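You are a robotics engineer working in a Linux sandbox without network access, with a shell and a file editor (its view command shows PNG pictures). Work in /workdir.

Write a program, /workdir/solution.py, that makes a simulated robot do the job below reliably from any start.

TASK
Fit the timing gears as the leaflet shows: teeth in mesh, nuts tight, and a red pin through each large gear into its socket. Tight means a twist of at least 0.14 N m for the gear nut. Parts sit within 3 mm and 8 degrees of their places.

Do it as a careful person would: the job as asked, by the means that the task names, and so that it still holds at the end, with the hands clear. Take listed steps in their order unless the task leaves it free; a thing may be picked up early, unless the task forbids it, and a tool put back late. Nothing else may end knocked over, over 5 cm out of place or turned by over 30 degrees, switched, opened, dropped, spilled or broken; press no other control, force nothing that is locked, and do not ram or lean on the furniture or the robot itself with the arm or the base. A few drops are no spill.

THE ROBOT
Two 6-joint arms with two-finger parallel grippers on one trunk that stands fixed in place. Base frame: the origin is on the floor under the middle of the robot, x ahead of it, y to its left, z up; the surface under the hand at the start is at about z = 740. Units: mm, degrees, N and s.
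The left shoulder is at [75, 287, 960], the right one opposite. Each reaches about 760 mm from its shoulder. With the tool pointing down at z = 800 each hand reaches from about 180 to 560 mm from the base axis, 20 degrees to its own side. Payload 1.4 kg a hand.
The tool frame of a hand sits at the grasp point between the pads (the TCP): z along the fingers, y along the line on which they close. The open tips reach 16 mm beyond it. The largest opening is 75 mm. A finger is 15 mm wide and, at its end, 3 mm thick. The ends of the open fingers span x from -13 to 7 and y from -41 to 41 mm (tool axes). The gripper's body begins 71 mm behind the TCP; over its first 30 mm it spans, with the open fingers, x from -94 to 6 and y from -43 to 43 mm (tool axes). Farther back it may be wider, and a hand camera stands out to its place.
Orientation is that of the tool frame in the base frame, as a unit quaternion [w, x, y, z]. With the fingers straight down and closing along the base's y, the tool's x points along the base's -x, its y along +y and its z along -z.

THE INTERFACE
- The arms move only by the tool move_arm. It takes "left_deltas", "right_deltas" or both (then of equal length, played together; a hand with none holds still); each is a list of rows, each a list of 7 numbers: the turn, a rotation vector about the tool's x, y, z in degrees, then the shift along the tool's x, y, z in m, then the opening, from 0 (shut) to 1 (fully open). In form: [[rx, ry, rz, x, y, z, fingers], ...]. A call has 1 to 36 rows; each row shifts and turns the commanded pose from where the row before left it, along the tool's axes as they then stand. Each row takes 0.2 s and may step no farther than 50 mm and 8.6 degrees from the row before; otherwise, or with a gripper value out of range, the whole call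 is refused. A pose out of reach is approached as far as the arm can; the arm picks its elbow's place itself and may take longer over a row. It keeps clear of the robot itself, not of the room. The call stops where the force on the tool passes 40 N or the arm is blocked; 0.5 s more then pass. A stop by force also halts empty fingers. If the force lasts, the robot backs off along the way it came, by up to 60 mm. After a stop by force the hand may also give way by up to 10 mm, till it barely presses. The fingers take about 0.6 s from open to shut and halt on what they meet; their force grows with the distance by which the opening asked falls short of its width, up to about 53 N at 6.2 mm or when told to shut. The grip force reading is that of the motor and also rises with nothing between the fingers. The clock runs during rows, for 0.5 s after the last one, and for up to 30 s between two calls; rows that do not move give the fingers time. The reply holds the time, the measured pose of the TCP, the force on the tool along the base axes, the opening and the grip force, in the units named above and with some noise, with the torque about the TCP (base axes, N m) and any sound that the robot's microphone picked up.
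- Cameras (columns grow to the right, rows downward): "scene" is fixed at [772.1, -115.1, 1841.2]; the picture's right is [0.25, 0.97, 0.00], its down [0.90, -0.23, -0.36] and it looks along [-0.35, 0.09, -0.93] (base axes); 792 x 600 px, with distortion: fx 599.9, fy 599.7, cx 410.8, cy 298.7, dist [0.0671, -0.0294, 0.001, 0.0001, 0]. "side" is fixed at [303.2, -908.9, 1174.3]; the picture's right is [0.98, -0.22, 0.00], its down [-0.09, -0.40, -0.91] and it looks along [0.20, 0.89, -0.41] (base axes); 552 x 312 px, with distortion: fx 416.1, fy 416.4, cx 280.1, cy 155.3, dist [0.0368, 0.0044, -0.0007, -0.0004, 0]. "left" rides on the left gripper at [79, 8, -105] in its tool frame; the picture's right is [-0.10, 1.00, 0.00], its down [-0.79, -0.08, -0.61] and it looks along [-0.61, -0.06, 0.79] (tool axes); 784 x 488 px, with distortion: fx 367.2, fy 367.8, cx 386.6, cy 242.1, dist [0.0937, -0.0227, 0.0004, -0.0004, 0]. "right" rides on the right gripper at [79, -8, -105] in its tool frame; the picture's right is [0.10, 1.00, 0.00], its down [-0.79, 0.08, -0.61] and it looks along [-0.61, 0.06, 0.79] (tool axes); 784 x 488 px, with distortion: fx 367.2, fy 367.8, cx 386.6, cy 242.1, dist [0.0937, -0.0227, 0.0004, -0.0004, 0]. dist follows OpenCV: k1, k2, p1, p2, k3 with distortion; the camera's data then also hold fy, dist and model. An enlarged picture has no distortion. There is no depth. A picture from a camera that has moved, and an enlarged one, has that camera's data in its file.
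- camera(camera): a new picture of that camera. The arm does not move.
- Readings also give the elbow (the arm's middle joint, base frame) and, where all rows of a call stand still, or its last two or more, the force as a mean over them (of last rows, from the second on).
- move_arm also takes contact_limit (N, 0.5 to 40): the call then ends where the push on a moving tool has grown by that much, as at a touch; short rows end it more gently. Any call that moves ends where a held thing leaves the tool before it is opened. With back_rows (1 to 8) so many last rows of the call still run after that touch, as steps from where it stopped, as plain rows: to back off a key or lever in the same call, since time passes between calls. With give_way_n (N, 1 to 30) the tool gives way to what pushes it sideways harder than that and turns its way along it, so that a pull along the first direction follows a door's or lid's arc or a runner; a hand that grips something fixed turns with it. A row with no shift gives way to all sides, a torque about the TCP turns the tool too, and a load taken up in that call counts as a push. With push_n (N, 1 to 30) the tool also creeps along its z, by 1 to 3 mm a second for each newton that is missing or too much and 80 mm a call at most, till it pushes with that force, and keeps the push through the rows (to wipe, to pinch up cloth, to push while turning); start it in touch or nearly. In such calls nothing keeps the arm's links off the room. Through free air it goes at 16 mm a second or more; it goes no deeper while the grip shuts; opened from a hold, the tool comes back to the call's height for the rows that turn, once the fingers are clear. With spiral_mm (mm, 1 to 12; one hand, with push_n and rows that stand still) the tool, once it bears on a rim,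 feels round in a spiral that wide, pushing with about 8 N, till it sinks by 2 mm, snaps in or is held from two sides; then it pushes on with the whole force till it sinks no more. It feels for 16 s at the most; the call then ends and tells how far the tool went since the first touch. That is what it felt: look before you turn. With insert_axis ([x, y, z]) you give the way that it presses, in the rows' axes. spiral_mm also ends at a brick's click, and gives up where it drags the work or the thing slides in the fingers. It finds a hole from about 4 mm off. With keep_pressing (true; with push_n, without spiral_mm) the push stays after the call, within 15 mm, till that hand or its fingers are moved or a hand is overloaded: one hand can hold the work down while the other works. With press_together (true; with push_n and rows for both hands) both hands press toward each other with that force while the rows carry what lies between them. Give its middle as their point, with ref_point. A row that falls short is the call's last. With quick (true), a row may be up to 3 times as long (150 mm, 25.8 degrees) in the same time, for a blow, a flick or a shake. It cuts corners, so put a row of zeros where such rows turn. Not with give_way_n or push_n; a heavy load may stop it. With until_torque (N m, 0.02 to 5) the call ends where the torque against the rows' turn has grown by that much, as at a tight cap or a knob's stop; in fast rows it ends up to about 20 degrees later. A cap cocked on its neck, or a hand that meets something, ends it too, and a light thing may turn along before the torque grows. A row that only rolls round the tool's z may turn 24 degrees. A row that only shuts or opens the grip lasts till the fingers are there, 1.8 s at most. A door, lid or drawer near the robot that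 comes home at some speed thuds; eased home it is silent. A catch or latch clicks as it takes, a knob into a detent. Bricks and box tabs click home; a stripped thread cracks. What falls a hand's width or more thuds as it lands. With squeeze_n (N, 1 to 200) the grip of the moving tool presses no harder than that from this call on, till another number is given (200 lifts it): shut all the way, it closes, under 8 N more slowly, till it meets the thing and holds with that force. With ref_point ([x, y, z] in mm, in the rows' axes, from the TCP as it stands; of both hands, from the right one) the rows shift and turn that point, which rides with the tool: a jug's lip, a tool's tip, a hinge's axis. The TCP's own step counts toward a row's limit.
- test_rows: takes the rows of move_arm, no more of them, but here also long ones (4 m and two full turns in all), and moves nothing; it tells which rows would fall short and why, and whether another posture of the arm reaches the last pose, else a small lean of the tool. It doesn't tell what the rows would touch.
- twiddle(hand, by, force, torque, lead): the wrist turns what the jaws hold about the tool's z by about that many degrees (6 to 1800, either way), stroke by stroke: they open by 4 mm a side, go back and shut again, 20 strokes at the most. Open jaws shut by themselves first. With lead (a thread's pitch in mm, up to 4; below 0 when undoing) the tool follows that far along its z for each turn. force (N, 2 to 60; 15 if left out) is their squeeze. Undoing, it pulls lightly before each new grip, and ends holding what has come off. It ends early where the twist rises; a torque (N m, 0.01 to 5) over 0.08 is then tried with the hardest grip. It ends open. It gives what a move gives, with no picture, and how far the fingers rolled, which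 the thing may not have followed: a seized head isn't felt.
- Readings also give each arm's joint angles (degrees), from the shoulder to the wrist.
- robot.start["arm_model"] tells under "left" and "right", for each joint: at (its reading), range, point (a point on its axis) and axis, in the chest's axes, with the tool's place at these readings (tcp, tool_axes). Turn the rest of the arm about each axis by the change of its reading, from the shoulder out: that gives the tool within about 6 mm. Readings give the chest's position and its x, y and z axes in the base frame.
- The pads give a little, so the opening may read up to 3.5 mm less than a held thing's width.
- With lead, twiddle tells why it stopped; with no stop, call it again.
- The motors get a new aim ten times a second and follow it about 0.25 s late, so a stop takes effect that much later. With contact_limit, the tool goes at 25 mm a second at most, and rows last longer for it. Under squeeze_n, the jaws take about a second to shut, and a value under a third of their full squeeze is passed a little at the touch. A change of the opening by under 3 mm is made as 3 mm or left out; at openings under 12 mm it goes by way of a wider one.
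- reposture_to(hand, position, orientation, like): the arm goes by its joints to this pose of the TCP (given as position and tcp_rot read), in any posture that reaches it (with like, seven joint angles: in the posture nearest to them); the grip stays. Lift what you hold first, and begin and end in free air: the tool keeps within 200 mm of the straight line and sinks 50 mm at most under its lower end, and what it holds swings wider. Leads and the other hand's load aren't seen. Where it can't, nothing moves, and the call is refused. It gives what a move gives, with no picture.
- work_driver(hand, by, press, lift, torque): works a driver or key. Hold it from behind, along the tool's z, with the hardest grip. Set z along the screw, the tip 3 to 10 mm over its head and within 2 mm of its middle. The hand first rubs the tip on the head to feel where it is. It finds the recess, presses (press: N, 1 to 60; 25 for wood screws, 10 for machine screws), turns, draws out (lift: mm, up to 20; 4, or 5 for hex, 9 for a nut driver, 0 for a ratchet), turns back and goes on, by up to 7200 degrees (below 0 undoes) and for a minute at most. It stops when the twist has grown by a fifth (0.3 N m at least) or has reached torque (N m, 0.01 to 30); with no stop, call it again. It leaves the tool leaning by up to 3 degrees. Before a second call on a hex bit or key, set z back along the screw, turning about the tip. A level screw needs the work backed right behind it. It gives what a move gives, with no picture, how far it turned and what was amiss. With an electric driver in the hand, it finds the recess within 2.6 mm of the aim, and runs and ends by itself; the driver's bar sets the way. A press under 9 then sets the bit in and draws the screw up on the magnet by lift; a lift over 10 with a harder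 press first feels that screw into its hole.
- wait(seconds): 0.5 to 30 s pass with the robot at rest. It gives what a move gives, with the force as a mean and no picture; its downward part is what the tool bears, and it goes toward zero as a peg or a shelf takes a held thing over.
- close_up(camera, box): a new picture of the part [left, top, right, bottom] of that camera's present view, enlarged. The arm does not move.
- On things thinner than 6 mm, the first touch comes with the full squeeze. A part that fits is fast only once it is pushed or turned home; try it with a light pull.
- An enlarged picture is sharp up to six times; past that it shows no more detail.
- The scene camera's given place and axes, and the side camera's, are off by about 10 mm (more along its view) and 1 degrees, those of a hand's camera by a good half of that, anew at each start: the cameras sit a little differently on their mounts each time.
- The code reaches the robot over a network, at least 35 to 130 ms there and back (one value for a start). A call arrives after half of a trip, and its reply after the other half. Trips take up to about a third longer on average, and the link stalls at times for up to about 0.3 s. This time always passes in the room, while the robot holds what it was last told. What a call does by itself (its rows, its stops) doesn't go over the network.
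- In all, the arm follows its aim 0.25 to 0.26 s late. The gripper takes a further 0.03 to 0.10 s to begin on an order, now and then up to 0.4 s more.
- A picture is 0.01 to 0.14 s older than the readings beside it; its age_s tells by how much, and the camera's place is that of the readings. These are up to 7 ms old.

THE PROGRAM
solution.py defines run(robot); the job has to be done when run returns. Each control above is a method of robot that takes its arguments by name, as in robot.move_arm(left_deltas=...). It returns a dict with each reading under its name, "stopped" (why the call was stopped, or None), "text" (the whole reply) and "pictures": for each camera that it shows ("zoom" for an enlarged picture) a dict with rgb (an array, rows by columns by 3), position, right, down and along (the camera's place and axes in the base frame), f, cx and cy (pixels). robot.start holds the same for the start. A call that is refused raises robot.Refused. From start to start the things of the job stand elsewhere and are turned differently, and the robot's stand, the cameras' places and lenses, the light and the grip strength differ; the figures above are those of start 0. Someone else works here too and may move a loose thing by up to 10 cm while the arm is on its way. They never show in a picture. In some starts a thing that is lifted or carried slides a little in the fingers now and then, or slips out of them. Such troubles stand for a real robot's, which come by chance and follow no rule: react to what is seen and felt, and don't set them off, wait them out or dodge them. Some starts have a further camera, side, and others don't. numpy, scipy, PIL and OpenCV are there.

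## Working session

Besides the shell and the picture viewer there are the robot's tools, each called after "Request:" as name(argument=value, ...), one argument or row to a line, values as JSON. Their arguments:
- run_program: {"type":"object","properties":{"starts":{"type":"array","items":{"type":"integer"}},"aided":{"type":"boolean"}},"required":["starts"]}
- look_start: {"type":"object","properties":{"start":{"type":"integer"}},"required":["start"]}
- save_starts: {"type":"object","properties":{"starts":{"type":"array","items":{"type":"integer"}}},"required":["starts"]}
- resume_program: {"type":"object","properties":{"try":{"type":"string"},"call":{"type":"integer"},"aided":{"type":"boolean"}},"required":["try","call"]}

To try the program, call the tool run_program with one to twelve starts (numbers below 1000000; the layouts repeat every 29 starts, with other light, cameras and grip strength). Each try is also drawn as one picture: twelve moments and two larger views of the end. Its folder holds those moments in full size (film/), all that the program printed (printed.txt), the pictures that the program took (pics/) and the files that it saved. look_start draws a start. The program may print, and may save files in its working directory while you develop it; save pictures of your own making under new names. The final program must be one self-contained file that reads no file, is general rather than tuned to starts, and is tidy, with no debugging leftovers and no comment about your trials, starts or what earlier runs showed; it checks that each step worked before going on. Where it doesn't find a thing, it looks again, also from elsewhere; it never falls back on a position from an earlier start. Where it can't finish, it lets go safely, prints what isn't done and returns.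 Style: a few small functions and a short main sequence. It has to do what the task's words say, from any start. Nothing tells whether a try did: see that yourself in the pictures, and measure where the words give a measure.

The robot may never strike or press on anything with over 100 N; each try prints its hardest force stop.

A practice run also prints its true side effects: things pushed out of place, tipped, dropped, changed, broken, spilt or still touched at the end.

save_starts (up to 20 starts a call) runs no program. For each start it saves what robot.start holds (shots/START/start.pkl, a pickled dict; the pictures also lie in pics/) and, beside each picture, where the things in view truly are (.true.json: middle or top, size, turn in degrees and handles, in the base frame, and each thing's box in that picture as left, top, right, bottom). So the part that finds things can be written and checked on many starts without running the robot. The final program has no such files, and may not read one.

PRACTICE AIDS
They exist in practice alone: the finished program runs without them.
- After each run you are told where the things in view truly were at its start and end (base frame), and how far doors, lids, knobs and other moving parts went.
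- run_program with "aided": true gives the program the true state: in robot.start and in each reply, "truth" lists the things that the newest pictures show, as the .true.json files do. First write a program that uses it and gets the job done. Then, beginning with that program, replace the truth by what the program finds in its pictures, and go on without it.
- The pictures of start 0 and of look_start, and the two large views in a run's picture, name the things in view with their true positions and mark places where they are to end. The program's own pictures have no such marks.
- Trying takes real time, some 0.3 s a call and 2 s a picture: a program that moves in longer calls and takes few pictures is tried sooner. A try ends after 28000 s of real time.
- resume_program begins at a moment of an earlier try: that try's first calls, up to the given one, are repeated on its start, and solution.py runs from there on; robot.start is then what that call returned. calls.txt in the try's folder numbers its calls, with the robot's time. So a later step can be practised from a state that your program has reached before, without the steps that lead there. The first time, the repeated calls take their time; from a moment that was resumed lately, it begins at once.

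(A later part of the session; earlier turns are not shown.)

```bash
cd /workdir; cat src/d_vision.py src/e_camera.py
```

```text
# ---------------------------------------------------------------- vision

class View:
    """An enlarged picture, in which shapes are fitted to the edges. M is a thing's pose in the camera's frame."""

    def __init__(self, picture):
        self.rgb, self.f = np.asarray(picture['rgb']), picture['f']
        self.centre = np.array([picture['cx'], picture['cy']])
        self.size = np.array(self.rgb.shape[1::-1])
        axes = Rotation.from_matrix(np.array([picture[k] for k in ('right', 'down', 'along')]).T)
        self.given = pose(axes.as_matrix(), np.array(picture['position']) - TABLE * Z)
        self.covered = np.zeros(self.rgb.shape[:2], np.uint8)
        self.cache = {}

    def pixels(self, points):
        return points[..., :2] / np.maximum(points[..., 2:], 5) * self.f + self.centre

    def cover(self, points, margin=1.0):
        """Leaves out what lies behind the hull of these points."""
        hull = cv2.convexHull(np.round(self.pixels(points)).astype(np.int32))
        cv2.fillConvexPoly(self.covered, hull, 1)
        cv2.polylines(self.covered, [hull], True, 1, 3 + int(2 * margin * self.f / max(points[:, 2].mean(), 100)))

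    def shows(self, points):
        uv = self.pixels(points)
        inside = (uv > 4).all(-1) & (uv < self.size - 5).all(-1) & (points[..., 2] > 20)
        u, v = np.moveaxis(np.clip(uv, 0, self.size - 1).astype(int), -1, 0)
        return inside & (self.covered[v, u] == 0)

    def colours(self, points):
        u, v = self.pixels(points[self.shows(points)]).round().astype(int).T
        return cv2.blur(self.rgb, (3, 3))[v, u].astype(float)

    def gradients(self, shrink, blur):
        if (shrink, blur) not in self.cache:
            small = cv2.resize(self.rgb, None, fx=1 / shrink, fy=1 / shrink, interpolation=cv2.INTER_AREA)
            tone = cv2.GaussianBlur(16 * np.sqrt(small.astype(np.float32) + 8), (0, 0), blur)
            self.cache[shrink, blur] = cv2.Sobel(tone, -1, 1, 0) / 8, cv2.Sobel(tone, -1, 0, 1) / 8
        return self.cache[shrink, blur]

    def grain(self, shrink):
        """The direction of the edges as a doubled angle (cosine, sine), fading where they are faint."""
        if shrink not in self.cache:
            gx, gy = self.gradients(shrink, 0.7)
            power = (gx * gx + gy * gy).sum(2) + 30
            self.cache[shrink] = np.dstack([(gx * gx - gy * gy).sum(2) / power, 2 * (gx * gy).sum(2) / power])
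        return self.cache[shrink]

    def outline(self, shape, M, screen=None):
        """The visible edge points of a shape, with their normals in the picture."""
        eye = inv(M)[:3, 3]
        points, tangents = shape.edges(eye)
        keep = self.shows(apply(M, points))
        keep[keep] = ~hidden(points[keep], eye, shape.rings)
        if screen:
            keep[keep] = ~screen(points[keep])
        seen = apply(M, points[keep])
        along = self.pixels(seen + 0.1 * tangents[keep] @ M[:3, :3].T) - self.pixels(seen)
        return points[keep], along[:, ::-1] * [1, -1] / (norm(along, axis=1, keepdims=True) + 1e-9)

    def motion(self, M, points):
        """The pixels of the points, and how they move with a nudge of the thing."""
        uv = self.pixels(apply(M, points))
        return uv, np.stack([self.pixels(apply(M @ nudge(0.01 * e), points)) - uv for e in np.eye(6)], -1) / 0.01

    def nearest_edges(self, uv, normals, reach):
        """For each point: how far along its normal the picture has an edge, and how clear that is."""
        steps = np.arange(-np.ceil(reach) - 1, np.ceil(reach) + 1.1, 0.5)
        at = (uv[:, None] + steps[:, None] * normals[:, None]).astype(np.float32)
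        gx, gy = (cv2.remap(g, at, None, cv2.INTER_CUBIC) for g in self.gradients(1, 1.0 if reach < 5 else 1.6))
        nx, ny = normals[:, None, :1], normals[:, None, 1:]
        edge = norm(gx * nx + gy * ny, axis=-1) - norm(gx * ny - gy * nx, axis=-1)
        before, middle, after = edge[:, :-2], edge[:, 1:-1], edge[:, 2:]
        peaks = np.where((middle >= before) & (middle > after) & (middle > 1), middle, 0)
        best = (np.sqrt(peaks) * np.exp(-1.4 * (steps[1:-1] / reach) ** 2)).argmax(1)
        a, b, c, peak = (values[np.arange(len(uv)), best] for values in (before, middle, after, peaks))
        fraction = np.clip(0.25 * (a - c) / np.minimum(a - 2 * b + c, -1e-6), -0.5, 0.5)
        return steps[best + 1] + fraction, np.minimum(peak / 6, 1)

    def search(self, shape, M, spread, screen):
        """A rough search within the covariance spread: (score, pose, step in pixels)."""
        points, normals = self.outline(shape, M, screen)
        if len(points) < 20:
            return -1.0, M, 1
        every = len(points) // 300 + 1
        points, normals = points[::every], normals[::every]
        uv, moves = self.motion(M, points)
        modes = moves @ np.linalg.cholesky(spread)
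        reach = 3 * norm(modes.mean(0), 2) + 4
        bends = modes - modes.mean(0)
        _, sizes, ways = np.linalg.svd(bends.reshape(-1, 6) / np.sqrt(len(uv)), full_matrices=False)
        step = int(np.clip(max(reach / 24, sizes[0] / 4, self.f / norm(M[:3, 3]) / 2.5) + 0.5, 1, 8))
        half = int(min(reach / step, 40))
        pad = half + 30
        padded = np.pad(self.grain(step), ((pad, pad), (pad, pad), (0, 0)))
        windows = np.lib.stride_tricks.sliding_window_view(padded, (2 * half + 1,) * 2, (0, 1))
        wanted = np.c_[normals[:, 0] ** 2 - normals[:, 1] ** 2, 2 * normals.prod(1)].astype(np.float32) / len(uv)
        offsets = np.stack(np.meshgrid(*[np.arange(-half, half + 1) * step] * 2), -1)
        penalty = 0.04 * (offsets ** 2).sum(-1) / reach ** 2
        counts = [min(int(2.5 * size / (1.2 * step) + 0.5), 7) for size in sizes[:2]]
        best = -1.0, uv
        for amounts in itertools.product(*[np.arange(-n, n + 1) * 2.5 / (n + 0.5) for n in counts]):
            bent = uv + bends @ (amounts @ ways[:2])
            u, v = np.clip(np.round((bent + 0.5) / step - 0.5).astype(int) + 30, 0, np.array(windows.shape[1::-1]) - 1).T
            scores = np.tensordot(wanted, windows[v, u], 2) - penalty - 0.004 * np.dot(amounts, amounts)
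            if scores.max() > best[0]:
                best = scores.max(), bent + offsets.reshape(-1, 2)[scores.argmax()]
        found = M
        for _ in range(2):
            uv, moves = self.motion(found, points)
            moves = moves.reshape(-1, 6) / (3 * step)
            pull = moves.T @ (best[1] - uv).ravel() / (3 * step) - inv(spread) @ twist(inv(M) @ found)
            found = found @ nudge(np.linalg.solve(moves.T @ moves + inv(spread), pull))
        return best[0], found, step

    def fit(self, shape, M, spread, screen=None):
        """The pose near M at which the shape lies best on the edges: (score, pose, information matrix)."""
        score, found, step = self.search(shape, M, spread, screen)
        for k, reach in enumerate([2 * step + 2, 2 * step + 1, step + 2, step + 1.5, 2, 2]):
            if k % 3 == 0:
                points, normals = self.outline(shape, found, screen)
            if score < 0 or len(points) < 20:
                return 0.0, M, np.zeros((6, 6))
            uv, moves = self.motion(found, points)
            gaps, clear = self.nearest_edges(uv, normals, reach)
            moves, change = (moves * normals[..., None]).sum(1), np.zeros(6)
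            home = inv(spread) @ twist(inv(M) @ found)
            for _ in range(5):
                weights = clear / (1 + ((gaps - moves @ change) / (0.3 * reach)) ** 2)
                information = moves.T @ (moves * weights[:, None])
                change = np.linalg.solve(information + inv(spread), moves.T @ (weights * gaps) - home)
            found = found @ nudge(change)
        return np.mean(clear * (abs(gaps - moves @ change) < 0.9)), found, information


class Camera:
    """A camera whose true pose is learnt from what it sees: pose(x), for errors x with covariance P."""

    def __init__(self, robot, name):
        self.robot, self.name = robot, name
        picture = robot.start['pictures'][name]
        self.whole, self.barrel = View(picture), picture.get('dist', [0])[0]
        self.x, self.P = np.zeros(6), np.diag(np.square([8, 8, 14, 1, 1, 1.0]))

    def pose(self, x=None):
        return self.whole.given @ nudge(self.x if x is None else x)

    def look(self, point, radius):
        """An enlarged picture of the ball of this radius around a point."""
        seen, size = apply(inv(self.pose()), point), self.whole.size
        ray = seen[:2] / max(seen[2], 20)
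        middle = self.whole.centre + self.whole.f * ray * (1 + self.barrel * min(ray @ ray, 1))
        half = size / 2 * np.clip(2 * radius * self.whole.f * (1 + ray @ ray) / max(norm(seen), 20) / size[1], 1 / 6, 1)
        middle = np.clip(middle, half, size - half)
        box = [float(v) for v in (*(middle - half), *(middle + half))]
        return View(self.robot.close_up(camera=self.name, box=box)['pictures']['zoom'])

    def locate(self, view, shape, T, sigma, turns=(0,), screen=None, eye=None, enough=0.45):
        """Fits a shape that is expected at T, give or take sigma: (score, pose). A good fit calibrates the camera."""
        eye, count = eye or self.pose, len(self.x)
        start, P = np.r_[self.x, np.zeros(6)], block_diag(self.P, np.diag(np.square(sigma)))
        fits = []
        for turn in turns:
            def place(x, guess=T @ upright((0, 0, 0), turn)):
                return inv(eye(x[:count])) @ guess @ nudge(x[count:])
            G = slope(place, start)
            fits.append((*view.fit(shape, place(start), G @ P @ G.T + 1e-4 * np.eye(6), screen), place))
        score, found, information, place = max(fits, key=lambda fit: fit[0])
        information = information @ inv(np.eye(6) + np.diag(np.square([0.1] * 3 + [0.05] * 3)) @ information)
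        x = start
        for _ in range(2):
            G = slope(place, x)
            gain = P @ G.T @ information @ inv(np.eye(6) + G @ P @ G.T @ information)
            x = start + gain @ (twist(inv(place(x)) @ found) + G @ (x - start))
        if score >= enough:
            P = P - gain @ G @ P
            self.x, self.P = x[:count], (P + P.T)[:count, :count] / 2
        return score, eye(x[:count]) @ place(x)
```

```bash
cd /workdir; cat src/f_arm.py src/g_plan.py
```

```text
# ---------------------------------------------------------------- the arms

LINKS = [(0, 0, 0), (20, 0, 0), (0, 0, 264), (-60, 0, 245), (0, 0, 74.1), (0, 0, 0)]
TOOL = np.array([44, 0, 166.2])
LIMITS = np.array([[-148, -88, 2, -88, 2, -118], [173, 118, 175, 88, 178, 118]], float)
FRICTION = np.array([0.15, 0.25, 0.25, 0.35, 0.3, 0.25])  # degrees by which a joint trails its aim
SOFTNESS = np.array([0.72, 0.72, 0.72, 1.4, 5.7, 5.7])  # degrees by which a joint yields to 1 N m

# What is learnt of an arm: where its base is; each joint's zero, sag, play and passing error; its camera's mount.
BASE, ZERO, SAG, PLAY, PASSING, MOUNT = slice(0, 3), *(slice(k, k + 6) for k in range(3, 33, 6))
PASSING_SIGMA = np.array([0.1, 0.06, 0.08, 0.12, 0.15, 0.15])
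ARM_MEAN = np.r_[[0] * 9, 0, 0.05, 0.05, 0.1, 0.1, 0, 0.15, 0, 0, 0, 0.1, 0.1, [0] * 12]
ARM_SIGMA = np.r_[25, 25, 2, [2.2] * 6, 0.01, 0.08, 0.1, 0.3, 0.3, 0.3, 0.1, 0.03, 0.05, 0.05, 0.15, 0.15,
                  PASSING_SIGMA, 4, 4, 6, 0.4, 0.4, 0.4]


def tool_turn(yaw, pitch):
    """The fingers point down, tipped toward yaw by pitch, and close along a level line."""
    return rot(Z, yaw) @ rot(Y, 180 - pitch)


def leverage(joints, point):
    """The torque on each joint from a weight of 1 N at the point."""
    arms, axes = point - joints[:, 0], joints[:, 1]
    return (arms[:, 0] * axes[:, 1] - arms[:, 1] * axes[:, 0]) / 1000


class Arm(Camera):
    """An arm and its camera. Poses are true ones in the world; q are the joint angles as the motors read them."""

    def __init__(self, robot, name):
        super().__init__(robot, name)
        self.side = 1 if name == 'left' else -1
        self.root = np.array([60, 300 * self.side, 960 - TABLE])
        self.axes = np.array([-self.side * Z, Y, Y, Y, -self.side * X, -self.side * Z])
        self.x, self.P = ARM_MEAN.copy(), np.diag(ARM_SIGMA ** 2)
        self.lean, self.droop, self.load = np.zeros(6), np.zeros(6), 0.0
        self.order = self.read(robot.start)
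        self.q, self.opening = self.solve(self.order), self.width
        self.mount = inv(self.order) @ self.whole.given
        self.terms = self.error_terms(self.q, self.lean)

    def chain(self, q):
        """The tool's pose, and each joint's place and axis."""
        R, p, joints = np.eye(3), self.root, []
        for link, axis, angle in zip(LINKS, self.axes, q - [0, 0, 0, 0, 90, 0]):
            p, R = p + R @ link, R @ rot(axis, angle)
            joints.append((p, R @ axis))
        return pose(R, p + R @ TOOL), np.array(joints)

    def solve(self, T):
        """The joint angles of the nominal arm for a tool pose; out of reach, the elbow's is below its limit."""
        wrist = T[:3, 3] - T[:3, :3] @ TOOL - self.root
        swing = bearing(wrist)
        R = rot(Z, -swing) @ T[:3, :3]
        pitch = np.arctan2(R[0, 2], R[2, 2]) % (2 * np.pi)
        r, z = norm(wrist[:2]) - 20 - 74.1 * np.sin(pitch), wrist[2] - 74.1 * np.cos(pitch)
        upper, fore = 264, np.hypot(245, 60)
        cosine = (r * r + z * z - upper ** 2 - fore ** 2) / (2 * upper * fore)
        bend = np.arccos(np.clip(cosine, -1, 1))
        shoulder = np.arctan2(r, z) - np.arctan2(fore * np.sin(bend), upper + fore * np.cos(bend))
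        elbow = bend + np.arctan2(60, 245) if cosine < 1 else 0
        side, roll = np.arcsin(np.clip(-R[1, 2], -1, 1)), np.arctan2(R[1, 0], R[1, 1])
        angles = np.degrees([shoulder, elbow, pitch - shoulder - elbow, -self.side * side, -self.side * roll])
        return np.r_[-self.side * swing, angles + [0, 0, 0, 90, 0]]

    def error_terms(self, q, lean):
        """The matrix that gives the joints' errors from x."""
        T, joints = self.chain(q)
        places = joints[:, 0]
        weights = [(1, 15, places[1:3].mean(0)), (2, 10, places[2:4].mean(0)), (3, 9, places[4]),
                   (5, 7, places[5] + 80 * T[:3, 2]), (5, self.load, T[:3, 3])]
        torques = sum(weight * leverage(joints, at) * (np.arange(6) <= last) for last, weight, at in weights)
        terms = np.zeros((6, len(self.x)))
        terms[:, ZERO] = terms[:, PASSING] = np.eye(6)
        terms[:, SAG], terms[:, PLAY] = np.diag(torques), -np.diag(lean)
        return terms

    def tool(self, x=None):
        x = self.x if x is None else x
        return shift(x[BASE]) @ self.chain(self.q + self.terms @ x)[0]

    def eye(self, x=None):
        """The camera's pose in the tool's frame."""
        return self.mount @ nudge((self.x if x is None else x)[MOUNT])

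    def pose(self, x=None):
        return self.tool(x) @ self.eye(x)

    def readings_for(self, T):
        """The readings at which the tool, coming from where it is, is truly at T."""
        true = self.solve(shift(-self.x[BASE]) @ T)
        lean = np.clip(self.lean + (true - self.q - self.terms @ self.x) / 0.15, -1, 1)
        return true - self.error_terms(true, lean) @ self.x

    def read(self, reply):
        w, *xyz = reply[self.name + '_tcp_rot']
        self.width, self.force = reply[self.name + '_width'], np.array(reply[self.name + '_wrist_force'])
        self.torque = np.array(reply[self.name + '_ft_torque'])
        return pose(Rotation.from_quat([*xyz, w]).as_matrix(), np.array(reply[self.name + '_position']) - TABLE * Z)

    def moved(self, path):
        """Notes that the joints have gone along this path."""
        travel = 0
        for q in path:
            self.lean = np.clip(self.lean + (q - self.q) / 0.15, -1, 1)
            travel, self.q = travel + abs(q - self.q), q
        fade = np.ones(len(self.x))
        fade[PASSING] = np.exp(-travel / 10 - 0.3 * np.minimum(travel, 0.5))
        self.x, self.P = fade * self.x, np.outer(fade, fade) * self.P
        self.P[PASSING, PASSING] += np.diag(PASSING_SIGMA ** 2 * (1 - fade[PASSING] ** 2))
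        self.terms = self.error_terms(self.q, self.lean)

    def look(self, point, radius):
        view = super().look(point, radius)
        self.moved([self.solve(view.given @ inv(self.mount))])
        for block in finger_blocks(self.width):
            view.cover(apply(inv(self.eye()), block))
        view.cover(apply(inv(self.eye()), list(itertools.product((6, -94), (-70, 70), (-55, -75)))))
        return view

    def aim(self, q):
        """Where to aim the soft joints so that they come to q, bearing the load; a load below 0 presses down."""
        T, joints = self.chain(q)
        return q + self.droop - SOFTNESS * self.load * leverage(joints, apply(T, 12 * Z))

    def order_to(self, q):
        """The rows that bring the commanded pose to these joint angles."""
        goal = self.chain(q)[0]
        step, self.order = twist(inv(self.order) @ goal), goal
        count = int(max(norm(step[:3]) / 48, norm(step[3:]) / 8.4)) + 1
        ways = [rot(step[3:], -k / count) @ step[:3] / count / 1000 for k in range(count)]
        return [[float(v) for v in (*step[3:] / count, *way, self.opening / 75)] for way in ways]

    def rows(self, path, start=None):
        """Rows along a path of readings, with each joint aimed ahead by as much as friction holds it back."""
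        rows, push, before = [], np.zeros(6), self.q if start is None else start
        for q in path:
            push, before = np.clip(push + (q - before) / 0.08, -1, 1), q
            rows += self.order_to(self.aim(q) + FRICTION * push)
        return rows

    def rest(self, count):
        return [[0, 0, 0, 0, 0, 0, float(self.opening / 75)]] * count

    def send(self, rows, path=(), **options):
        """Runs the rows; tells whether they ran to their end."""
        for first in range(0, len(rows), 36):
            reply = self.robot.move_arm(**{self.name + '_deltas': rows[first:first + 36]}, **options)
            reading = self.read(reply)
            cut_short = bool(reply['stopped']) or 'out of reach' in reply['text']
            if cut_short:
                break
        self.moved([*([] if cut_short else path[:-1]), self.solve(reading)])
        if cut_short or 'push_n' in options:
            self.order = self.chain(self.aim(self.q))[0]
        return not cut_short

    def follow(self, path, free=True, rest=0, **options):
        """Goes along a path of readings. In free air, what the joints fall short by is made up for from then on."""
        done = self.send(self.rows(path) + self.rest(rest), path, **options)
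        if done and free:
            self.droop += 0.6 * (path[-1] - self.q)
        return done

    def sweep(self, start, goal, stride=32.0, turn=6.5):
        """A straight path in joint space, cut into rows."""
        poses = [self.chain(q)[0] for q in np.linspace(start, goal, 7)]
        steps = [twist(inv(a) @ b) for a, b in zip(poses, poses[1:])]
        count = 6 * max(max(norm(step[:3]) / stride, norm(step[3:]) / turn) for step in steps)
        return list(np.linspace(start, goal, int(count) + 2)[1:])

    def line(self, start, goal, stride=15.0, turn=6.0):
        """A straight path of the tool, cut into rows."""
        spin, way = twist(inv(start) @ goal)[3:], goal[:3, 3] - start[:3, 3]
        count = int(max(norm(way) / stride, norm(spin) / turn)) + 1
        return [self.readings_for(pose(start[:3, :3] @ rot(spin, k / count), start[:3, 3] + way * k / count))
                for k in range(1, count + 1)]

    def go(self, T, stride=15.0, **options):
        return self.follow(self.line(self.tool(), T, stride), **options)

    def settle(self, T, within, tries=5):
        """Goes to T and corrects till the fingertips are that near it; half as near will do in height."""
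        for _ in range(tries):
            if norm((apply(self.tool(), 12 * Z) - apply(T, 12 * Z)) * [1, 1, 0.5]) < within:
                return True
            self.go(T)
        return False

    def grip(self, opening, rest=3, **options):
        self.opening = opening
        self.send(self.rest(rest), **options)


# ---------------------------------------------------------------- planning

CARRY = 78.0  # the height at which what hangs lowest clears the studs and the standing pins
YAWS = np.arange(-130, 131, 10)


class Part:
    def __init__(self, name, T):
        self.name, self.kind, self.T, self.fitted = name, KINDS[name], T, False

    def columns(self):
        """Upright cylinders (x, y, radius, top) that hold the part."""
        x, y, z = self.T[:3, 3]
        return [(x, y, radius, z + top) for radius, top in self.kind.bulk]


def grasp_pose(kind, base, yaw, pitch):
    """The tool's pose with the fingertips on an upright part whose underside is centred on base."""
    R, lean = tool_turn(yaw, pitch), np.sin(np.radians(pitch))
    return pose(R, base + Z * (kind.pinch + (FINGER_FRONT - 3 * lean) * abs(lean)) - R @ [3 * lean, 0, 16])


def hand_points(arm, opening):
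    """Points on the fingers, the gripper's body and the camera, in the tool's frame."""
    fingers = [np.linspace(block[:4], block[4:], 5).reshape(-1, 3) for block in finger_blocks(opening)]
    fingers += [(rim[::4] + rim[3::4]) / 2 for rim in fingers]
    body = list(itertools.product(np.linspace(-94, 6, 6), np.linspace(-43, 43, 5), [-71]))
    camera = apply(arm.eye(), list(itertools.product((-12, 0, 12), (-12, 0, 12), (-23, -11, 1))))
    return np.vstack([*fingers, body, camera])


def clearance(points, columns):
    x, y, radius, top = np.array(columns).T
    return np.maximum(np.hypot(points[:, :1] - x, points[:, 1:2] - y) - radius, points[:, 2:] - top).min()


def strain(arm, T):
    """How awkward a pose is for the arm's joints; infinite where they can't take it."""
    q = arm.solve(shift(-arm.x[BASE]) @ T) - arm.x[ZERO]
    spare = min((q - LIMITS[0]).min(), (LIMITS[1] - q).min(), q[2] - 24)
    return np.inf if spare < 3 else 20 / spare + (q[5] / 60) ** 2 + ((q[4] - 90) / 40) ** 2


def awkwardness(arm, T, lift, hand, columns):
    """The cost of coming straight down to T by lift, with these points of the hand among these columns."""
    cost = strain(arm, T)
    if cost < np.inf:
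        cost = max(cost, strain(arm, shift(lift * Z) @ T))
    if cost < np.inf:
        points = apply(T, hand)
        room = min(clearance(points, columns), points[-27:, 2].min())
        cost += np.inf if room < 1.5 else 15 / room
    return cost
```

```bash
cd /workdir; cat dev/rec.py dev/x2.py dev/m1.py
```

```text
import pickle, time
LOG = []
class Rec:
    def __init__(s, robot): s.r = robot; s.start = robot.start; s.Refused = robot.Refused; s.tag = ''; s.n = 0
    def __getattr__(s, name):
        if name.startswith('__') or name == 'r': raise AttributeError(name)
        f = getattr(s.r, name)
        def g(**k):
            t = time.time(); r = f(**k); s.n += 1; s.last = r
            LOG.append((name, s.tag, k, {**r, 'pictures': {n: {a: b for a, b in p.items() if a != 'rgb'} for n, p in r.get('pictures', {}).items()}}, time.time() - t)); return r
        return g
    def __getstate__(s): return {}
def dump(robot):
    pickle.dump((robot.start, LOG), open('log.pkl', 'wb'))
np.set_printoptions(suppress=True, precision=2, linewidth=200)
def say(robot, *a): print('[%d t%.0f]' % (robot.n, next((l[3]['t'] for l in LOG[::-1] if 't' in l[3]), 0)), *a)
import os
_fit = View.fit; _cnt = {}
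def _fit_drawn(view, shape, M, spread, screen=None):
    out = _fit(view, shape, M, spread, screen)
    if os.path.basename(os.path.dirname(os.getcwd())) == 'runs':
        os.makedirs('ov', exist_ok=True); n = len(LOG); _cnt[n] = _cnt.get(n, 0) + 1
        im = ((view.rgb / 255.) ** 0.7 * 255).astype(np.uint8); im[view.covered > 0, 2] //= 2
        P, nr = view.outline(shape, out[1], screen)
        if len(P):
            uv = view.pixels(apply(out[1], P)); g, c = view.nearest_edges(uv, nr, 2)
            for u, ok in zip(uv, (abs(g) < 0.9) & (c > 0.5)): cv2.circle(im, tuple(int(a) for a in np.round(u * 16)), 18, (0, 255, 0) if ok else (255, 0, 255), -1, cv2.LINE_AA, 4)
        cv2.putText(im, '%d %.2f' % (n, out[0]), (5, 25), 0, 0.8, (255, 255, 0), 2); cv2.imwrite('ov/%04d_%d.jpg' % (n, _cnt[n]), im[..., ::-1])
    return out
View.fit = _fit_drawn


import os
PARK = np.array([-70., -25, 100, 70, 90, 0])
def travel(arm, T, opening=None):
    if opening is not None: arm.opening = opening
    goal = arm.readings_for(T); path = arm.sweep(arm.q, goal); z0, z1 = arm.chain(arm.q)[0][2, 3], arm.chain(goal)[0][2, 3]
    for k, q in enumerate(path):
        P = arm.chain(q)[0]; path[k] = np.clip(arm.solve(shift(max(0, min(z0, z1) - P[2, 3]) * Z) @ P), *LIMITS)
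    arm.follow(path)
def park(arm): arm.opening = 75; arm.follow(arm.sweep(arm.q, PARK))
def aim(arm, point, yaw, pitch, dist):
    R = tool_turn(yaw, pitch); E = arm.eye()
    d = R @ (E[:3, :3] @ np.array([0, -0.27, 1])); d /= norm(d)
    return pose(R, np.asarray(point) - dist * d - R @ E[:3, 3])
def calibrate(robot, arm, case):
    for w in (75, 30):
        if w != 75: arm.grip(w)
        v = arm.look(apply(arm.tool(), 5 * Z), 45); v.covered[:] = 0
        s, _ = arm.locate(v, finger_outline(arm.width), np.eye(4), [0.1] * 3 + [0.05] * 3, eye=arm.eye); say(robot, 'fingers', s, arm.x[MOUNT])
    c = case[:3, 3] + 20 * Z; az = bearing(c - arm.root)
    for dy, pitch, dist in [(35, 15, 260), (-35, 15, 260), (0, 30, 240), (0, 5, 220)]:
        for pitch in range(pitch, 45, 5):
            T = aim(arm, c, az + dy, pitch, dist)
            if strain(arm, T) < np.inf: break
        travel(arm, T, 75)
        before = arm.tool()
        v = arm.look(c, 150); s, _ = arm.locate(v, CASE, case, [0.1] * 3 + [0.03] * 3)
        say(robot, 'case', round(s, 2), T[:3, 3], 'err', before[:3, 3] - T[:3, 3], 'innov', twist(inv(before) @ arm.tool()), 'droop', arm.droop)
    say(robot, arm.x)
class B: pass
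def columns(b, skip=None):
    c = [(*apply(b.case, [*at, 0])[:2], r, t) for at in STUDS.values() for r, t in ((5, 62), (9, 42), (60 if at[1] else 38, 18))]
    return c + [k for p in b.parts if p is not skip for k in p.columns()]
def assembly(b):
    S = Shape().include(CASE, np.zeros(3))
    for p in b.parts:
        if p.fitted: S.include(p.kind.round_edges, p.seat)
    return S
def plan(b, part, seat, turn=None, arms=None):
    best = (np.inf,); kind = part.kind; cols = columns(b, part); goal = apply(b.case, seat) + 5 * Z * (part.name == 'washer'); base = part.T[:3, 3]
    for arm in arms or b.arms:
        h0, h1 = hand_points(arm, kind.width + 14), hand_points(arm, kind.width + 6)
        for pitch in range(0, 57, 4):
            ys = bearing(base - arm.root) + YAWS
            if part.name == 'nut': ys = np.unique((ys + wrap(bearing(part.T[:3, 0]) - ys, 60)).round(3))
            picks = [(awkwardness(arm, grasp_pose(kind, base, y, pitch), CARRY, h0, cols), y) for y in ys]
            put = lambda y: awkwardness(arm, grasp_pose(kind, goal, y, pitch), CARRY + 10 - goal[2], h1, cols)
            if min(picks)[0] == np.inf: continue
            if turn is None: c, y1 = min((put(y), y) for y in bearing(goal - arm.root) + YAWS); opts = [(c + min(picks)[0], min(picks)[1], y1)]
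            else: opts = [(c + put(y + turn), y, y + turn) for c, y in picks if c < np.inf]
            c, y0, y1 = min(opts); c += (pitch / 20) ** 2
            if c < best[0]: best = (c, arm, pitch, y0, y1)
    say(b.robot, 'plan', part.name, best[0], best[1].name, best[2:]); return best[1:]
def see_part(b, arm, part, sigma, turns=None):
    kind, T = part.kind, part.T
    v = arm.look(apply(T, Z * kind.height / 2), max(kind.radius, kind.height / 2) + 15)
    cols = np.array([(x, y, -1, r, 0, t) for x, y, r, t in columns(b, part) if np.hypot(x - T[0, 3], y - T[1, 3]) > 3 or r < 6])
    eye = arm.pose()[:3, 3]
    s, F = arm.locate(v, kind.shape, T, np.r_[sigma[:5], sigma[5] if kind.period else 0.01], turns or (0,), lambda P: hidden(apply(T, P), eye, cols)); say(b.robot, 'part', part.name, round(s, 2), twist(inv(b.case) @ F), 'was', twist(inv(b.case) @ T)); part.T = F; return s
def in_hand(b, arm, kind, v=None, sig=(2, 1, 2, 1, 2, 1)):
    H = arm.H; v = v or arm.look(apply(arm.tool() @ H, Z * kind.height / 2), max(kind.radius, kind.height / 2) + 12)
    s, F = arm.locate(v, kind.shape, H, np.r_[sig[:5], sig[5] if kind.period else 0.01], eye=arm.eye); arm.H = F; return 'hand %.2f %s' % (s, twist(inv(H) @ F))
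def pick(b, arm, part, yaw, pitch):
    robot, kind = b.robot, part.kind
    for o in b.arms:
        if o is not arm and abs(o.q - PARK).max() > 5: park(o)
    G = lambda: grasp_pose(kind, part.T[:3, 3], yaw, pitch)
    travel(arm, shift((CARRY - kind.pinch - part.T[2, 3]) * Z) @ G(), kind.width + 14)
    see_part(b, arm, part, [4, 4, 0.2, 0.1, 0.1, 3])
    arm.go(shift((kind.height - kind.pinch + 8) * Z) @ G())
    see_part(b, arm, part, [2, 2, 0.2, 0.1, 0.1, 1])
    arm.go(G(), 8); say(robot, 'down', arm.tool()[:3, 3] - G()[:3, 3]); arm.settle(G(), 1.2)
    arm.grip(0, 4); say(robot, 'gripped', arm.width, robot.last[arm.name + '_finger_force'], arm.tool()[:3, 3] - G()[:3, 3], arm.force)
    arm.H = inv(arm.tool()) @ part.T; arm.load = kind.weight; d0 = arm.droop.copy()
    goal = shift((CARRY - part.T[2, 3]) * Z) @ arm.tool(); arm.go(goal); say(robot, 'lifted', arm.tool()[:3, 3] - goal[:3, 3], arm.force, (arm.droop - d0) / 0.6, SOFTNESS * arm.load * leverage(arm.chain(arm.q)[1], arm.tool()[:3, 3]))
    say(robot, in_hand(b, arm, kind), 'world', twist(arm.tool() @ arm.H))
def see_case(b, arm, kind, at):
    v = arm.look(apply(b.case, [*at, 45]), 70); txt = ''
    if kind:
        txt = in_hand(b, arm, kind, v, (0.5, 0.5, 0.5, 0.5, 0.5, 0.5))
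        for r, top in kind.bulk:
            v.cover(apply(inv(arm.eye()) @ arm.H, np.vstack([polar(r, np.arange(0, 360, 15), z) for z in (0, top)])))
    before = arm.tool(); s, _ = arm.locate(v, assembly(b), b.case, [0.1] * 3 + [0.03] * 3)
    say(b.robot, txt, 'case', round(s, 2), 'innov', arm.tool()[:3, 3] - before[:3, 3], 'part', where(b, arm, at))
def where(b, arm, at):
    T = inv(b.case @ shift([*at, 0])) @ arm.tool() @ arm.H; return np.r_[T[:3, 3], np.degrees(T[:2, 2]), bearing(T[:3, 0])]
def tool_yaw(arm): return bearing(arm.tool()[:3, 1]) - 90
def lower(b, arm, kind, at, yaw, heights):
    def W(z): return b.case @ upright([*at, z], yaw) @ inv(arm.H)
    for z, tol in heights:
        if tol == 9: travel(arm, W(z)); see_case(b, arm, kind, at); continue
        if tol:
            arm.go(W(z), 8); see_case(b, arm, kind, at); arm.settle(W(z), tol)
        else:
            arm.follow(arm.line(arm.tool(), W(z), 3), free=False)
        say(b.robot, 'z', z, 'part', where(b, arm, at), 'F', arm.force, b.robot.last.get('stopped'))
def press(b, arm, load, at):
    arm.load = load; arm.follow([arm.q], free=False, rest=1); say(b.robot, 'press', load, where(b, arm, at), arm.force)
def release(b, arm, part, seat):
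    part.T = arm.tool() @ arm.H; arm.load = 0; arm.follow([arm.q], free=False)
    arm.grip(part.kind.width + 6); arm.go(shift((CARRY + 18 - arm.tool()[2, 3]) * Z) @ arm.tool())
    part.T = b.case @ upright(seat, bearing(part.T[:3, 0])); part.seat = np.array(seat)
    see_case(b, arm, None, seat[:2]); see_part(b, arm, part, [0.3, 0.3, 2, 0.3, 0.3, 1]); part.fitted = True
def mesh_yaw(name, other, other_yaw):
    a = bearing(np.subtract(STUDS[name], STUDS[other]))
    return a + 180 - (0.5 - (a - other_yaw) * TEETH[other] / 360) * 360 / TEETH[name]
def get(b, name, k=0): return [p for p in b.parts if p.name == name][k]
def fit(b, part, at, z, yaw=None, period=None, heights=None):
    seat = (*at, z); y = bearing(part.T[:3, 0])
    arm, pitch, y0, y1 = plan(b, part, seat, None if period or yaw is None else yaw - y)
    pick(b, arm, part, y0, pitch)
    y = bearing((arm.tool() @ arm.H)[:3, 0]) + y1 - tool_yaw(arm)
    yaw = y if yaw is None else y + wrap(yaw - y, period or 360)
    lower(b, arm, part.kind, at, yaw, heights or [(CARRY + 5, 9), (66, 1.5), (46, 1.0), (32, 0), (14, 0)])
    return arm, seat, yaw
def regrip(b, arm, part, yaw, pitch):
    kind = part.kind; G = lambda: grasp_pose(kind, part.T[:3, 3], yaw, pitch)
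    travel(arm, shift((CARRY + 5 - kind.pinch - part.T[2, 3]) * Z) @ G(), kind.width + 10)
    see_case(b, arm, None, (0, 0)); see_part(b, arm, part, [0.5, 0.5, 3, 1, 1, 2])
    arm.go(G(), 8); arm.settle(G(), 1.5); arm.grip(0, 4); arm.H = inv(arm.tool()) @ part.T
def save(b, name):
    pickle.dump(dict(n=b.robot.n + b.n0, case=b.case, arms=[{k: v for k, v in a.__dict__.items() if k not in ('robot', 'whole')} for a in b.arms], parts=[{k: v for k, v in p.__dict__.items() if k != 'kind'} for p in b.parts], start=b.start), open('state_%s.pkl' % name, 'wb'))
    print('SAVED', name, b.robot.n + b.n0)
def setup(robot, state=None):
    b = B(); b.robot = robot; b.n0 = 0
    if state:
        S = pickle.load(open(state, 'rb')); robot.start = S['start']; b.n0 = S['n']
    b.start = robot.start
    b.arms = [Arm(robot, 'left'), Arm(robot, 'right')]
    if state:
        for a, d in zip(b.arms, S['arms']): a.__dict__.update(d)
        b.parts = [Part(d['name'], d['T']) for d in S['parts']]; b.case = S['case']
        for p, d in zip(b.parts, S['parts']): p.__dict__.update(d)
        return b
    b.parts = []
    for t in robot.start['truth']:
        n = t['name'].split(); n = n[0] if n[1] == 'gear' else n[1]
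        if n == 'case': b.case = shift([t['centre'][0] + 4.9, t['centre'][1] - 1.9, 0])
        else: b.parts.append(Part(n, upright([*t['centre'][:2], t['foot_top_z'][0] - 740], t['yaw'] + (30 if n == 'nut' else 0))))
    return b
def gears(b):
    L, R = b.arms
    park(L); calibrate(b.robot, R, b.case); park(R); calibrate(b.robot, L, b.case)
    for name, stud in [('bush', 'idler'), ('cam', 'cam'), ('idler', 'idler'), ('pump', 'pump'), ('crank', 'crank')]:
        p = get(b, name); yaw = period = None; Y_ = lambda n: bearing(get(b, n).T[:3, 0])
        if name == 'cam': yaw = 66.3
        if name == 'idler': yaw, period = mesh_yaw(name, 'cam', Y_('cam')), p.kind.period
        if name == 'crank': yaw, period = mesh_yaw(name, 'idler', Y_('idler')), p.kind.period
        if name == 'pump': yaw = -72.7 + wrap(mesh_yaw(name, 'idler', Y_('idler')) + 72.7, p.kind.period)
        print('=====', name, yaw)
        arm, seat, yaw = fit(b, p, STUDS[stud], BOSS, yaw, period)
        press(b, arm, -2, seat[:2]); see_case(b, arm, p.kind, seat[:2]); release(b, arm, p, seat)
    save(b, 'gears')
def washers(b):
    for k, stud in enumerate(['cam', 'idler', 'pump', 'crank']):
        p = get(b, 'washer', k); print('===== washer', stud)
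        arm, seat, yaw = fit(b, p, STUDS[stud], SHOULDER, heights=[(CARRY + 5, 9), (66, 1.0), (48, 0)])
        see_case(b, arm, p.kind, seat[:2]); release(b, arm, p, seat)
    save(b, 'washers')
def run(robot):
    robot = Rec(robot)
    try:
        b = setup(robot, '/workdir/runs/010_start0/state_gears.pkl'); L, R = b.arms; p = get(b, 'idler'); p.T[2, 3] = 36.5; p.fitted = False
        regrip(b, L, p, -30, 12); at = (0, 0); see_case(b, L, p.kind, at)
        for f in (10, 15, 20): press(b, L, -f, at)
        release(b, L, p, (0, 0, BOSS))
        washers(b)
        p = get(b, 'nut', 1); print('===== nut')
        arm, seat, yaw = fit(b, p, STUDS['idler'], 46, heights=[(CARRY + 5, 9), (65, 0.8)])
        see_case(b, arm, p.kind, at); save(b, 'nut')
    finally:
        dump(robot)
```

```bash
cd /workdir; cat tools/lib.py tools/replay.py tools/lay.py tools/mos.py; tail -30 runs/012_start0/printed.txt; tail -12 runs/012_start0/calls.txt; ls runs/012_start0 shots | head -80
```

```text
import sys,glob,pickle,json,os,time
from PIL import Image
sys.path[:0]=['/workdir/tools']
from mos import mosaic
from lay import truth
def source(upto='z'):
    return ''.join(open(f).read() for f in sorted(glob.glob('/workdir/src/*.py')) if os.path.basename(f)[0]<=upto)
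open('/tmp/src_all.py','w').write(source(os.environ.get('UPTO','z')))
exec(compile(open('/tmp/src_all.py').read(),'/tmp/src_all.py','exec'))
np.set_printoptions(suppress=True,linewidth=200,precision=2)
def load(run): return pickle.load(open(f'/workdir/runs/{run}/log.pkl','rb'))
def undist(p):
    K=np.array([[p['f'],0,p['cx']],[0,p['fy'],p['cy']],[0,0,1]]); K2=K.copy(); K2[1,1]=p['f']
    return {**p,'rgb':cv2.undistort(p['rgb'],K,np.array(p['dist']),None,K2)}
def draw(view,uv,col=(0,255,0),k=2,im=None,gam=0.7):
    if im is None: im=cv2.resize(((view.rgb/255.)**gam*255).astype(np.uint8),None,fx=k,fy=k,interpolation=cv2.INTER_CUBIC)
    for u in uv: cv2.circle(im,tuple(int(round(a)) for a in ((u+0.5)*k-0.5)*16),16,col,-1,cv2.LINE_AA,4)
    return im
def overlay(view,shape,M,**k):
    P,n=view.outline(shape,M); return draw(view,view.pixels(apply(M,P)),**k)
def sheet(ims,cols,w,out='/workdir/pics/a.png'):
    ims=[cv2.resize(i,(w,int(i.shape[0]*w/i.shape[1])),interpolation=cv2.INTER_AREA) for i in ims]; h=max(i.shape[0] for i in ims)
    W=np.zeros((h*((len(ims)+cols-1)//cols),w*cols,3),np.uint8)
    for k,i in enumerate(ims): W[k//cols*h:k//cols*h+i.shape[0],k%cols*w:k%cols*w+w]=i
    Image.fromarray(W).save(out)
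import sys,glob,pickle,os,copy,io,contextlib
import numpy as np
from PIL import Image
class End(BaseException): pass
class Replay:
    class Refused(Exception): pass
    def __init__(s,run):
        s.start,s.log=pickle.load(open(f'/workdir/runs/{run}/log.pkl','rb')); s.k=0
        n=sum(l[0]=='close_up' for l in s.log); files=sorted(glob.glob(f'/workdir/runs/{run}/pics/*_zoom.png'),key=lambda f:int(os.path.basename(f).split('_')[0]))[-n:] if n else []
        s.files=dict(zip([k for k,l in enumerate(s.log) if l[0]=='close_up'],files))
    def picture(s,k): return {**s.log[k][3]['pictures']['zoom'],'rgb':np.array(Image.open(s.files[k]).convert('RGB'))}
    def __getattr__(s,name):
        def g(**kw):
            if s.k>=len(s.log) or s.log[s.k][0]!=name: raise End(s.k)
            r=dict(s.log[s.k][3])
            if name=='close_up': r['pictures']={'zoom':s.picture(s.k)}
            s.k+=1; return r
        return g
def replay(run,src=None,patch=None,quiet=True):
    G={'__name__':'sol'}; f=src or f'/workdir/runs/{run}/solution.py'; exec(compile(open(f).read(),f,'exec'),G)
    os.makedirs('/tmp/rp',exist_ok=True); os.chdir('/tmp/rp'); R=Replay(run); G['dump']=lambda r:None
    if patch: patch(G,R)
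    with contextlib.redirect_stdout(io.StringIO() if quiet else sys.stdout):
        try: G['run'](R)
        except End as e: print('END',e,file=sys.stderr)
        except Exception as e:
            if not quiet: raise
            print('EXC',repr(e),file=sys.stderr)
    return G,R
def fits(run):
    out=[]
    def patch(G,R):
        f=G['View'].fit
        def g(view,shape,M,spread,screen=None):
            r=f(view,shape,M,spread,screen); name=next((k for k,v in G['KINDS'].items() if v.shape is shape),'other')
            keep=None
            out.append(dict(run=run,k=R.k-1,name=name,score=r[0],M=r[1],M0=M,spread=spread,covered=np.packbits(view.covered),screen=screen is not None)); return r
        G['View'].fit=g
    replay(run,patch=patch); pickle.dump(out,open(f'/workdir/runs/{run}/fits.pkl','wb')); return out
if __name__=='__main__':
    for r in sys.argv[1:]: print(r,len(fits(r)))
import json,glob,pickle,numpy as np
def truth(i):
    T={}
    for f in glob.glob(f'/workdir/shots/{i}/pics/*.true.json'):
        for t in json.load(open(f))['things']:
            T[(t['name'],tuple(t['centre']))]=t
    return list(T.values())
if __name__=='__main__':
  for i in range(29):
    s=pickle.load(open(f'/workdir/shots/{i}/start.pkl','rb'))
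    T=truth(i)
    print(i,'n',len(T),list(s['pictures']),'L',s['left_position'],'R',s['right_position'],'chest',s['chest position'], 'scene',s['pictures']['scene']['position'],s['pictures']['scene']['f'],s['pictures']['scene']['rgb'].shape,s['pictures']['left']['rgb'].shape,s['pictures']['left']['f'])
    T.sort(key=lambda t:t['name'])
    print('    ',' '.join(f"{t['name'].split()[0 if t['name'].endswith('gear') else 1]}({t['centre'][0]:.0f},{t['centre'][1]:.0f}"+(f",z{t['centre'][2]:.0f},yaw{t['yaw']:.0f},{t['size']})" if 'case' in t['name'] else (f",z{t['centre'][2]:.0f})" if 'pin' in t['name'] else ')')) for t in T))
import sys
from PIL import Image, ImageDraw
def mosaic(files,out,cols=3,w=600):
    ims=[Image.open(f).convert('RGB') for f in files]
    ims=[i.resize((w,int(i.height*w/i.width)),Image.LANCZOS) for i in ims]
    h=max(i.height for i in ims)
    rows=(len(ims)+cols-1)//cols
    W=Image.new('RGB',(w*cols,h*rows))
    for k,(i,f) in enumerate(zip(ims,files)):
        ImageDraw.Draw(i).text((3,3),'/'.join(f.split('/')[-2:]),fill=(255,255,0))
        W.paste(i,((k%cols)*w,(k//cols)*h))
    W.save(out)
if __name__=='__main__':
    mosaic(sys.argv[4:],sys.argv[1],int(sys.argv[2]),int(sys.argv[3]))
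[86 t293] part washer 0.35 [ 26.57 -72.14  42.36  -0.05   0.04 -51.62] was [ 26.1  -71.9   42.1    0.     0.   -51.62]
===== washer crank
[86 t293] plan washer 6.355032217099367 right (16, np.float64(-4.7987637416067646), np.float64(43.861292068009554))
[88 t297] part washer 0.6 [  -8.31 -389.03   11.85   -0.01    0.01  -90.  ] was [ -14.9 -384.1   12.     0.     0.   -90. ]
[90 t298] part washer 0.61 [  -7.37 -388.98   11.76   -0.02    0.02  -90.  ] was [  -8.31 -389.03   11.85   -0.01    0.01  -90.  ]
[91 t300] down [-1.53 -0.78 -0.83]
[95 t304] gripped 26.5 52.8 [-1.29  0.92 -0.05] [-1.2  0.5  1.1]
[96 t306] lifted [-0.14 -0.16 -0.57] [ 0.6 -0.6 -0.6] [ 0.09 -0.04 -0.01  0.02  0.01 -0.03] [ 0.    0.04  0.03  0.    0.01 -0.  ]
[97 t306] hand 0.56 [-1.15 -0.53 -1.46 -0.56 -0.21 -0.  ] world [ 471.85 -337.62   75.81   -0.63    0.44  -90.15]
[99 t309] hand 0.64 [ 0.02  0.06 -0.16 -0.25 -0.01 -0.  ] case 0.6 innov [ 0.94 -0.55 -1.23] part [ -2.85   3.11  84.75   0.34  -0.08 -40.99]
[101 t311] hand 0.65 [ 0.12 -0.02 -0.01  0.03  0.01  0.  ] case 0.6 innov [ 0.07 -0.27 -0.18] part [  0.43   1.08  66.24  -0.2   -0.12 -41.69]
[106 t316] z 66 part [  0.57   1.    66.41  -0.04  -0.18 -41.32] F [0.8 1.6 0.2] None
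[107 t318] z 48 part [  1.     1.07  49.41  -0.43  -0.17 -41.6 ] F [-1.6 -2.2 -0.3] None
[108 t318] hand 0.48 [-0.03 -0.02 -0.1  -0.08 -0.03 -0.  ] case 0.66 innov [ 0.39  0.16 -0.21] part [  1.13   1.22  48.92  -0.29  -0.14 -41.72]
[112 t322]  case 0.53 innov [ 0.07 -0.27 -0.56] part [  0.63   0.55  77.94  -0.25  -0.2  -41.74]
[113 t322] part washer 0.56 [-55.29   0.22  40.87  -0.07   0.03 -41.72] was [-55.6    0.    42.1    0.     0.   -41.72]
SAVED washers 277
===== nut
[113 t322] plan nut 6.556724730892416 right (24, np.float64(-10.0), np.float64(39.82033147449198))
[115 t325] part nut 0.6 [ -70.4  -321.63    0.12   -0.02   -0.03   49.84] was [ -72.9 -318.1    0.     0.     0.    50. ]
[117 t327] part nut 0.69 [ -69.97 -321.29    0.15   -0.03   -0.04   50.17] was [ -70.4  -321.63    0.12   -0.02   -0.03   49.84]
[118 t328] down [ 0.82 -1.28 -0.02]
[120 t331] gripped 16.0 53.6 [-1.63  0.3  -0.82] [-0.4 -1.1 -0.2]
[121 t333] lifted [-0.78 -0.03  1.46] [-0.4 -0.9  0.1] [ 0.23  0.14  0.19 -0.69  0.21  0.07] [ 0.    0.05  0.04  0.01  0.   -0.  ]
[122 t333] hand 0.80 [-1.67  1.97  0.99  0.26  0.5  -0.04] world [ 406.74 -271.2    80.82    0.18    0.63   50.17]
[124 t336] hand 0.89 [-0.04  0.02 -0.11  0.08  0.01 -0.  ] case 0.58 innov [ 0.56 -0.49 -0.7 ] part [ -3.12   3.53  84.51   0.02  -0.42 100.27]
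[126 t337] hand 0.89 [-0.02 -0.05 -0.07  0.06  0.03 -0.  ] case 0.47 innov [-0.17  0.14 -0.3 ] part [  0.89   1.28  66.78  -0.4    0.04 100.15]
[131 t342] z 65 part [-1.04 -2.09 63.1   0.09  0.51 99.95] F [-0.6 -1.2  0. ] None
[132 t342] hand 0.84 [ 0.05 -0.06 -0.    0.11  0.06  0.01] case 0.49 innov [ 0.46 -0.36  0.23] part [-0.71 -2.04 63.66  0.23  0.53 99.82]
SAVED nut 296
285 332.8 s move_arm
286 332.9 s close_up
287 335.8 s move_arm
288 335.9 s close_up
289 337.4 s move_arm
290 337.5 s close_up
291 338.6 s move_arm
292 339.4 s move_arm
293 340.3 s move_arm
294 341.1 s move_arm
295 341.9 s move_arm
296 342.1 s close_up
runs/012_start0:
calls.txt
film
film.png
fits.pkl
log.pkl
ov
pics
printed.txt
solution.py
state_nut.pkl
state_washers.pkl

shots:
0
1
10
11
12
13
14
15
16
17
18
19
2
20
21
22
23
24
25
26
27
28
3
4
5
6
7
8
9
```

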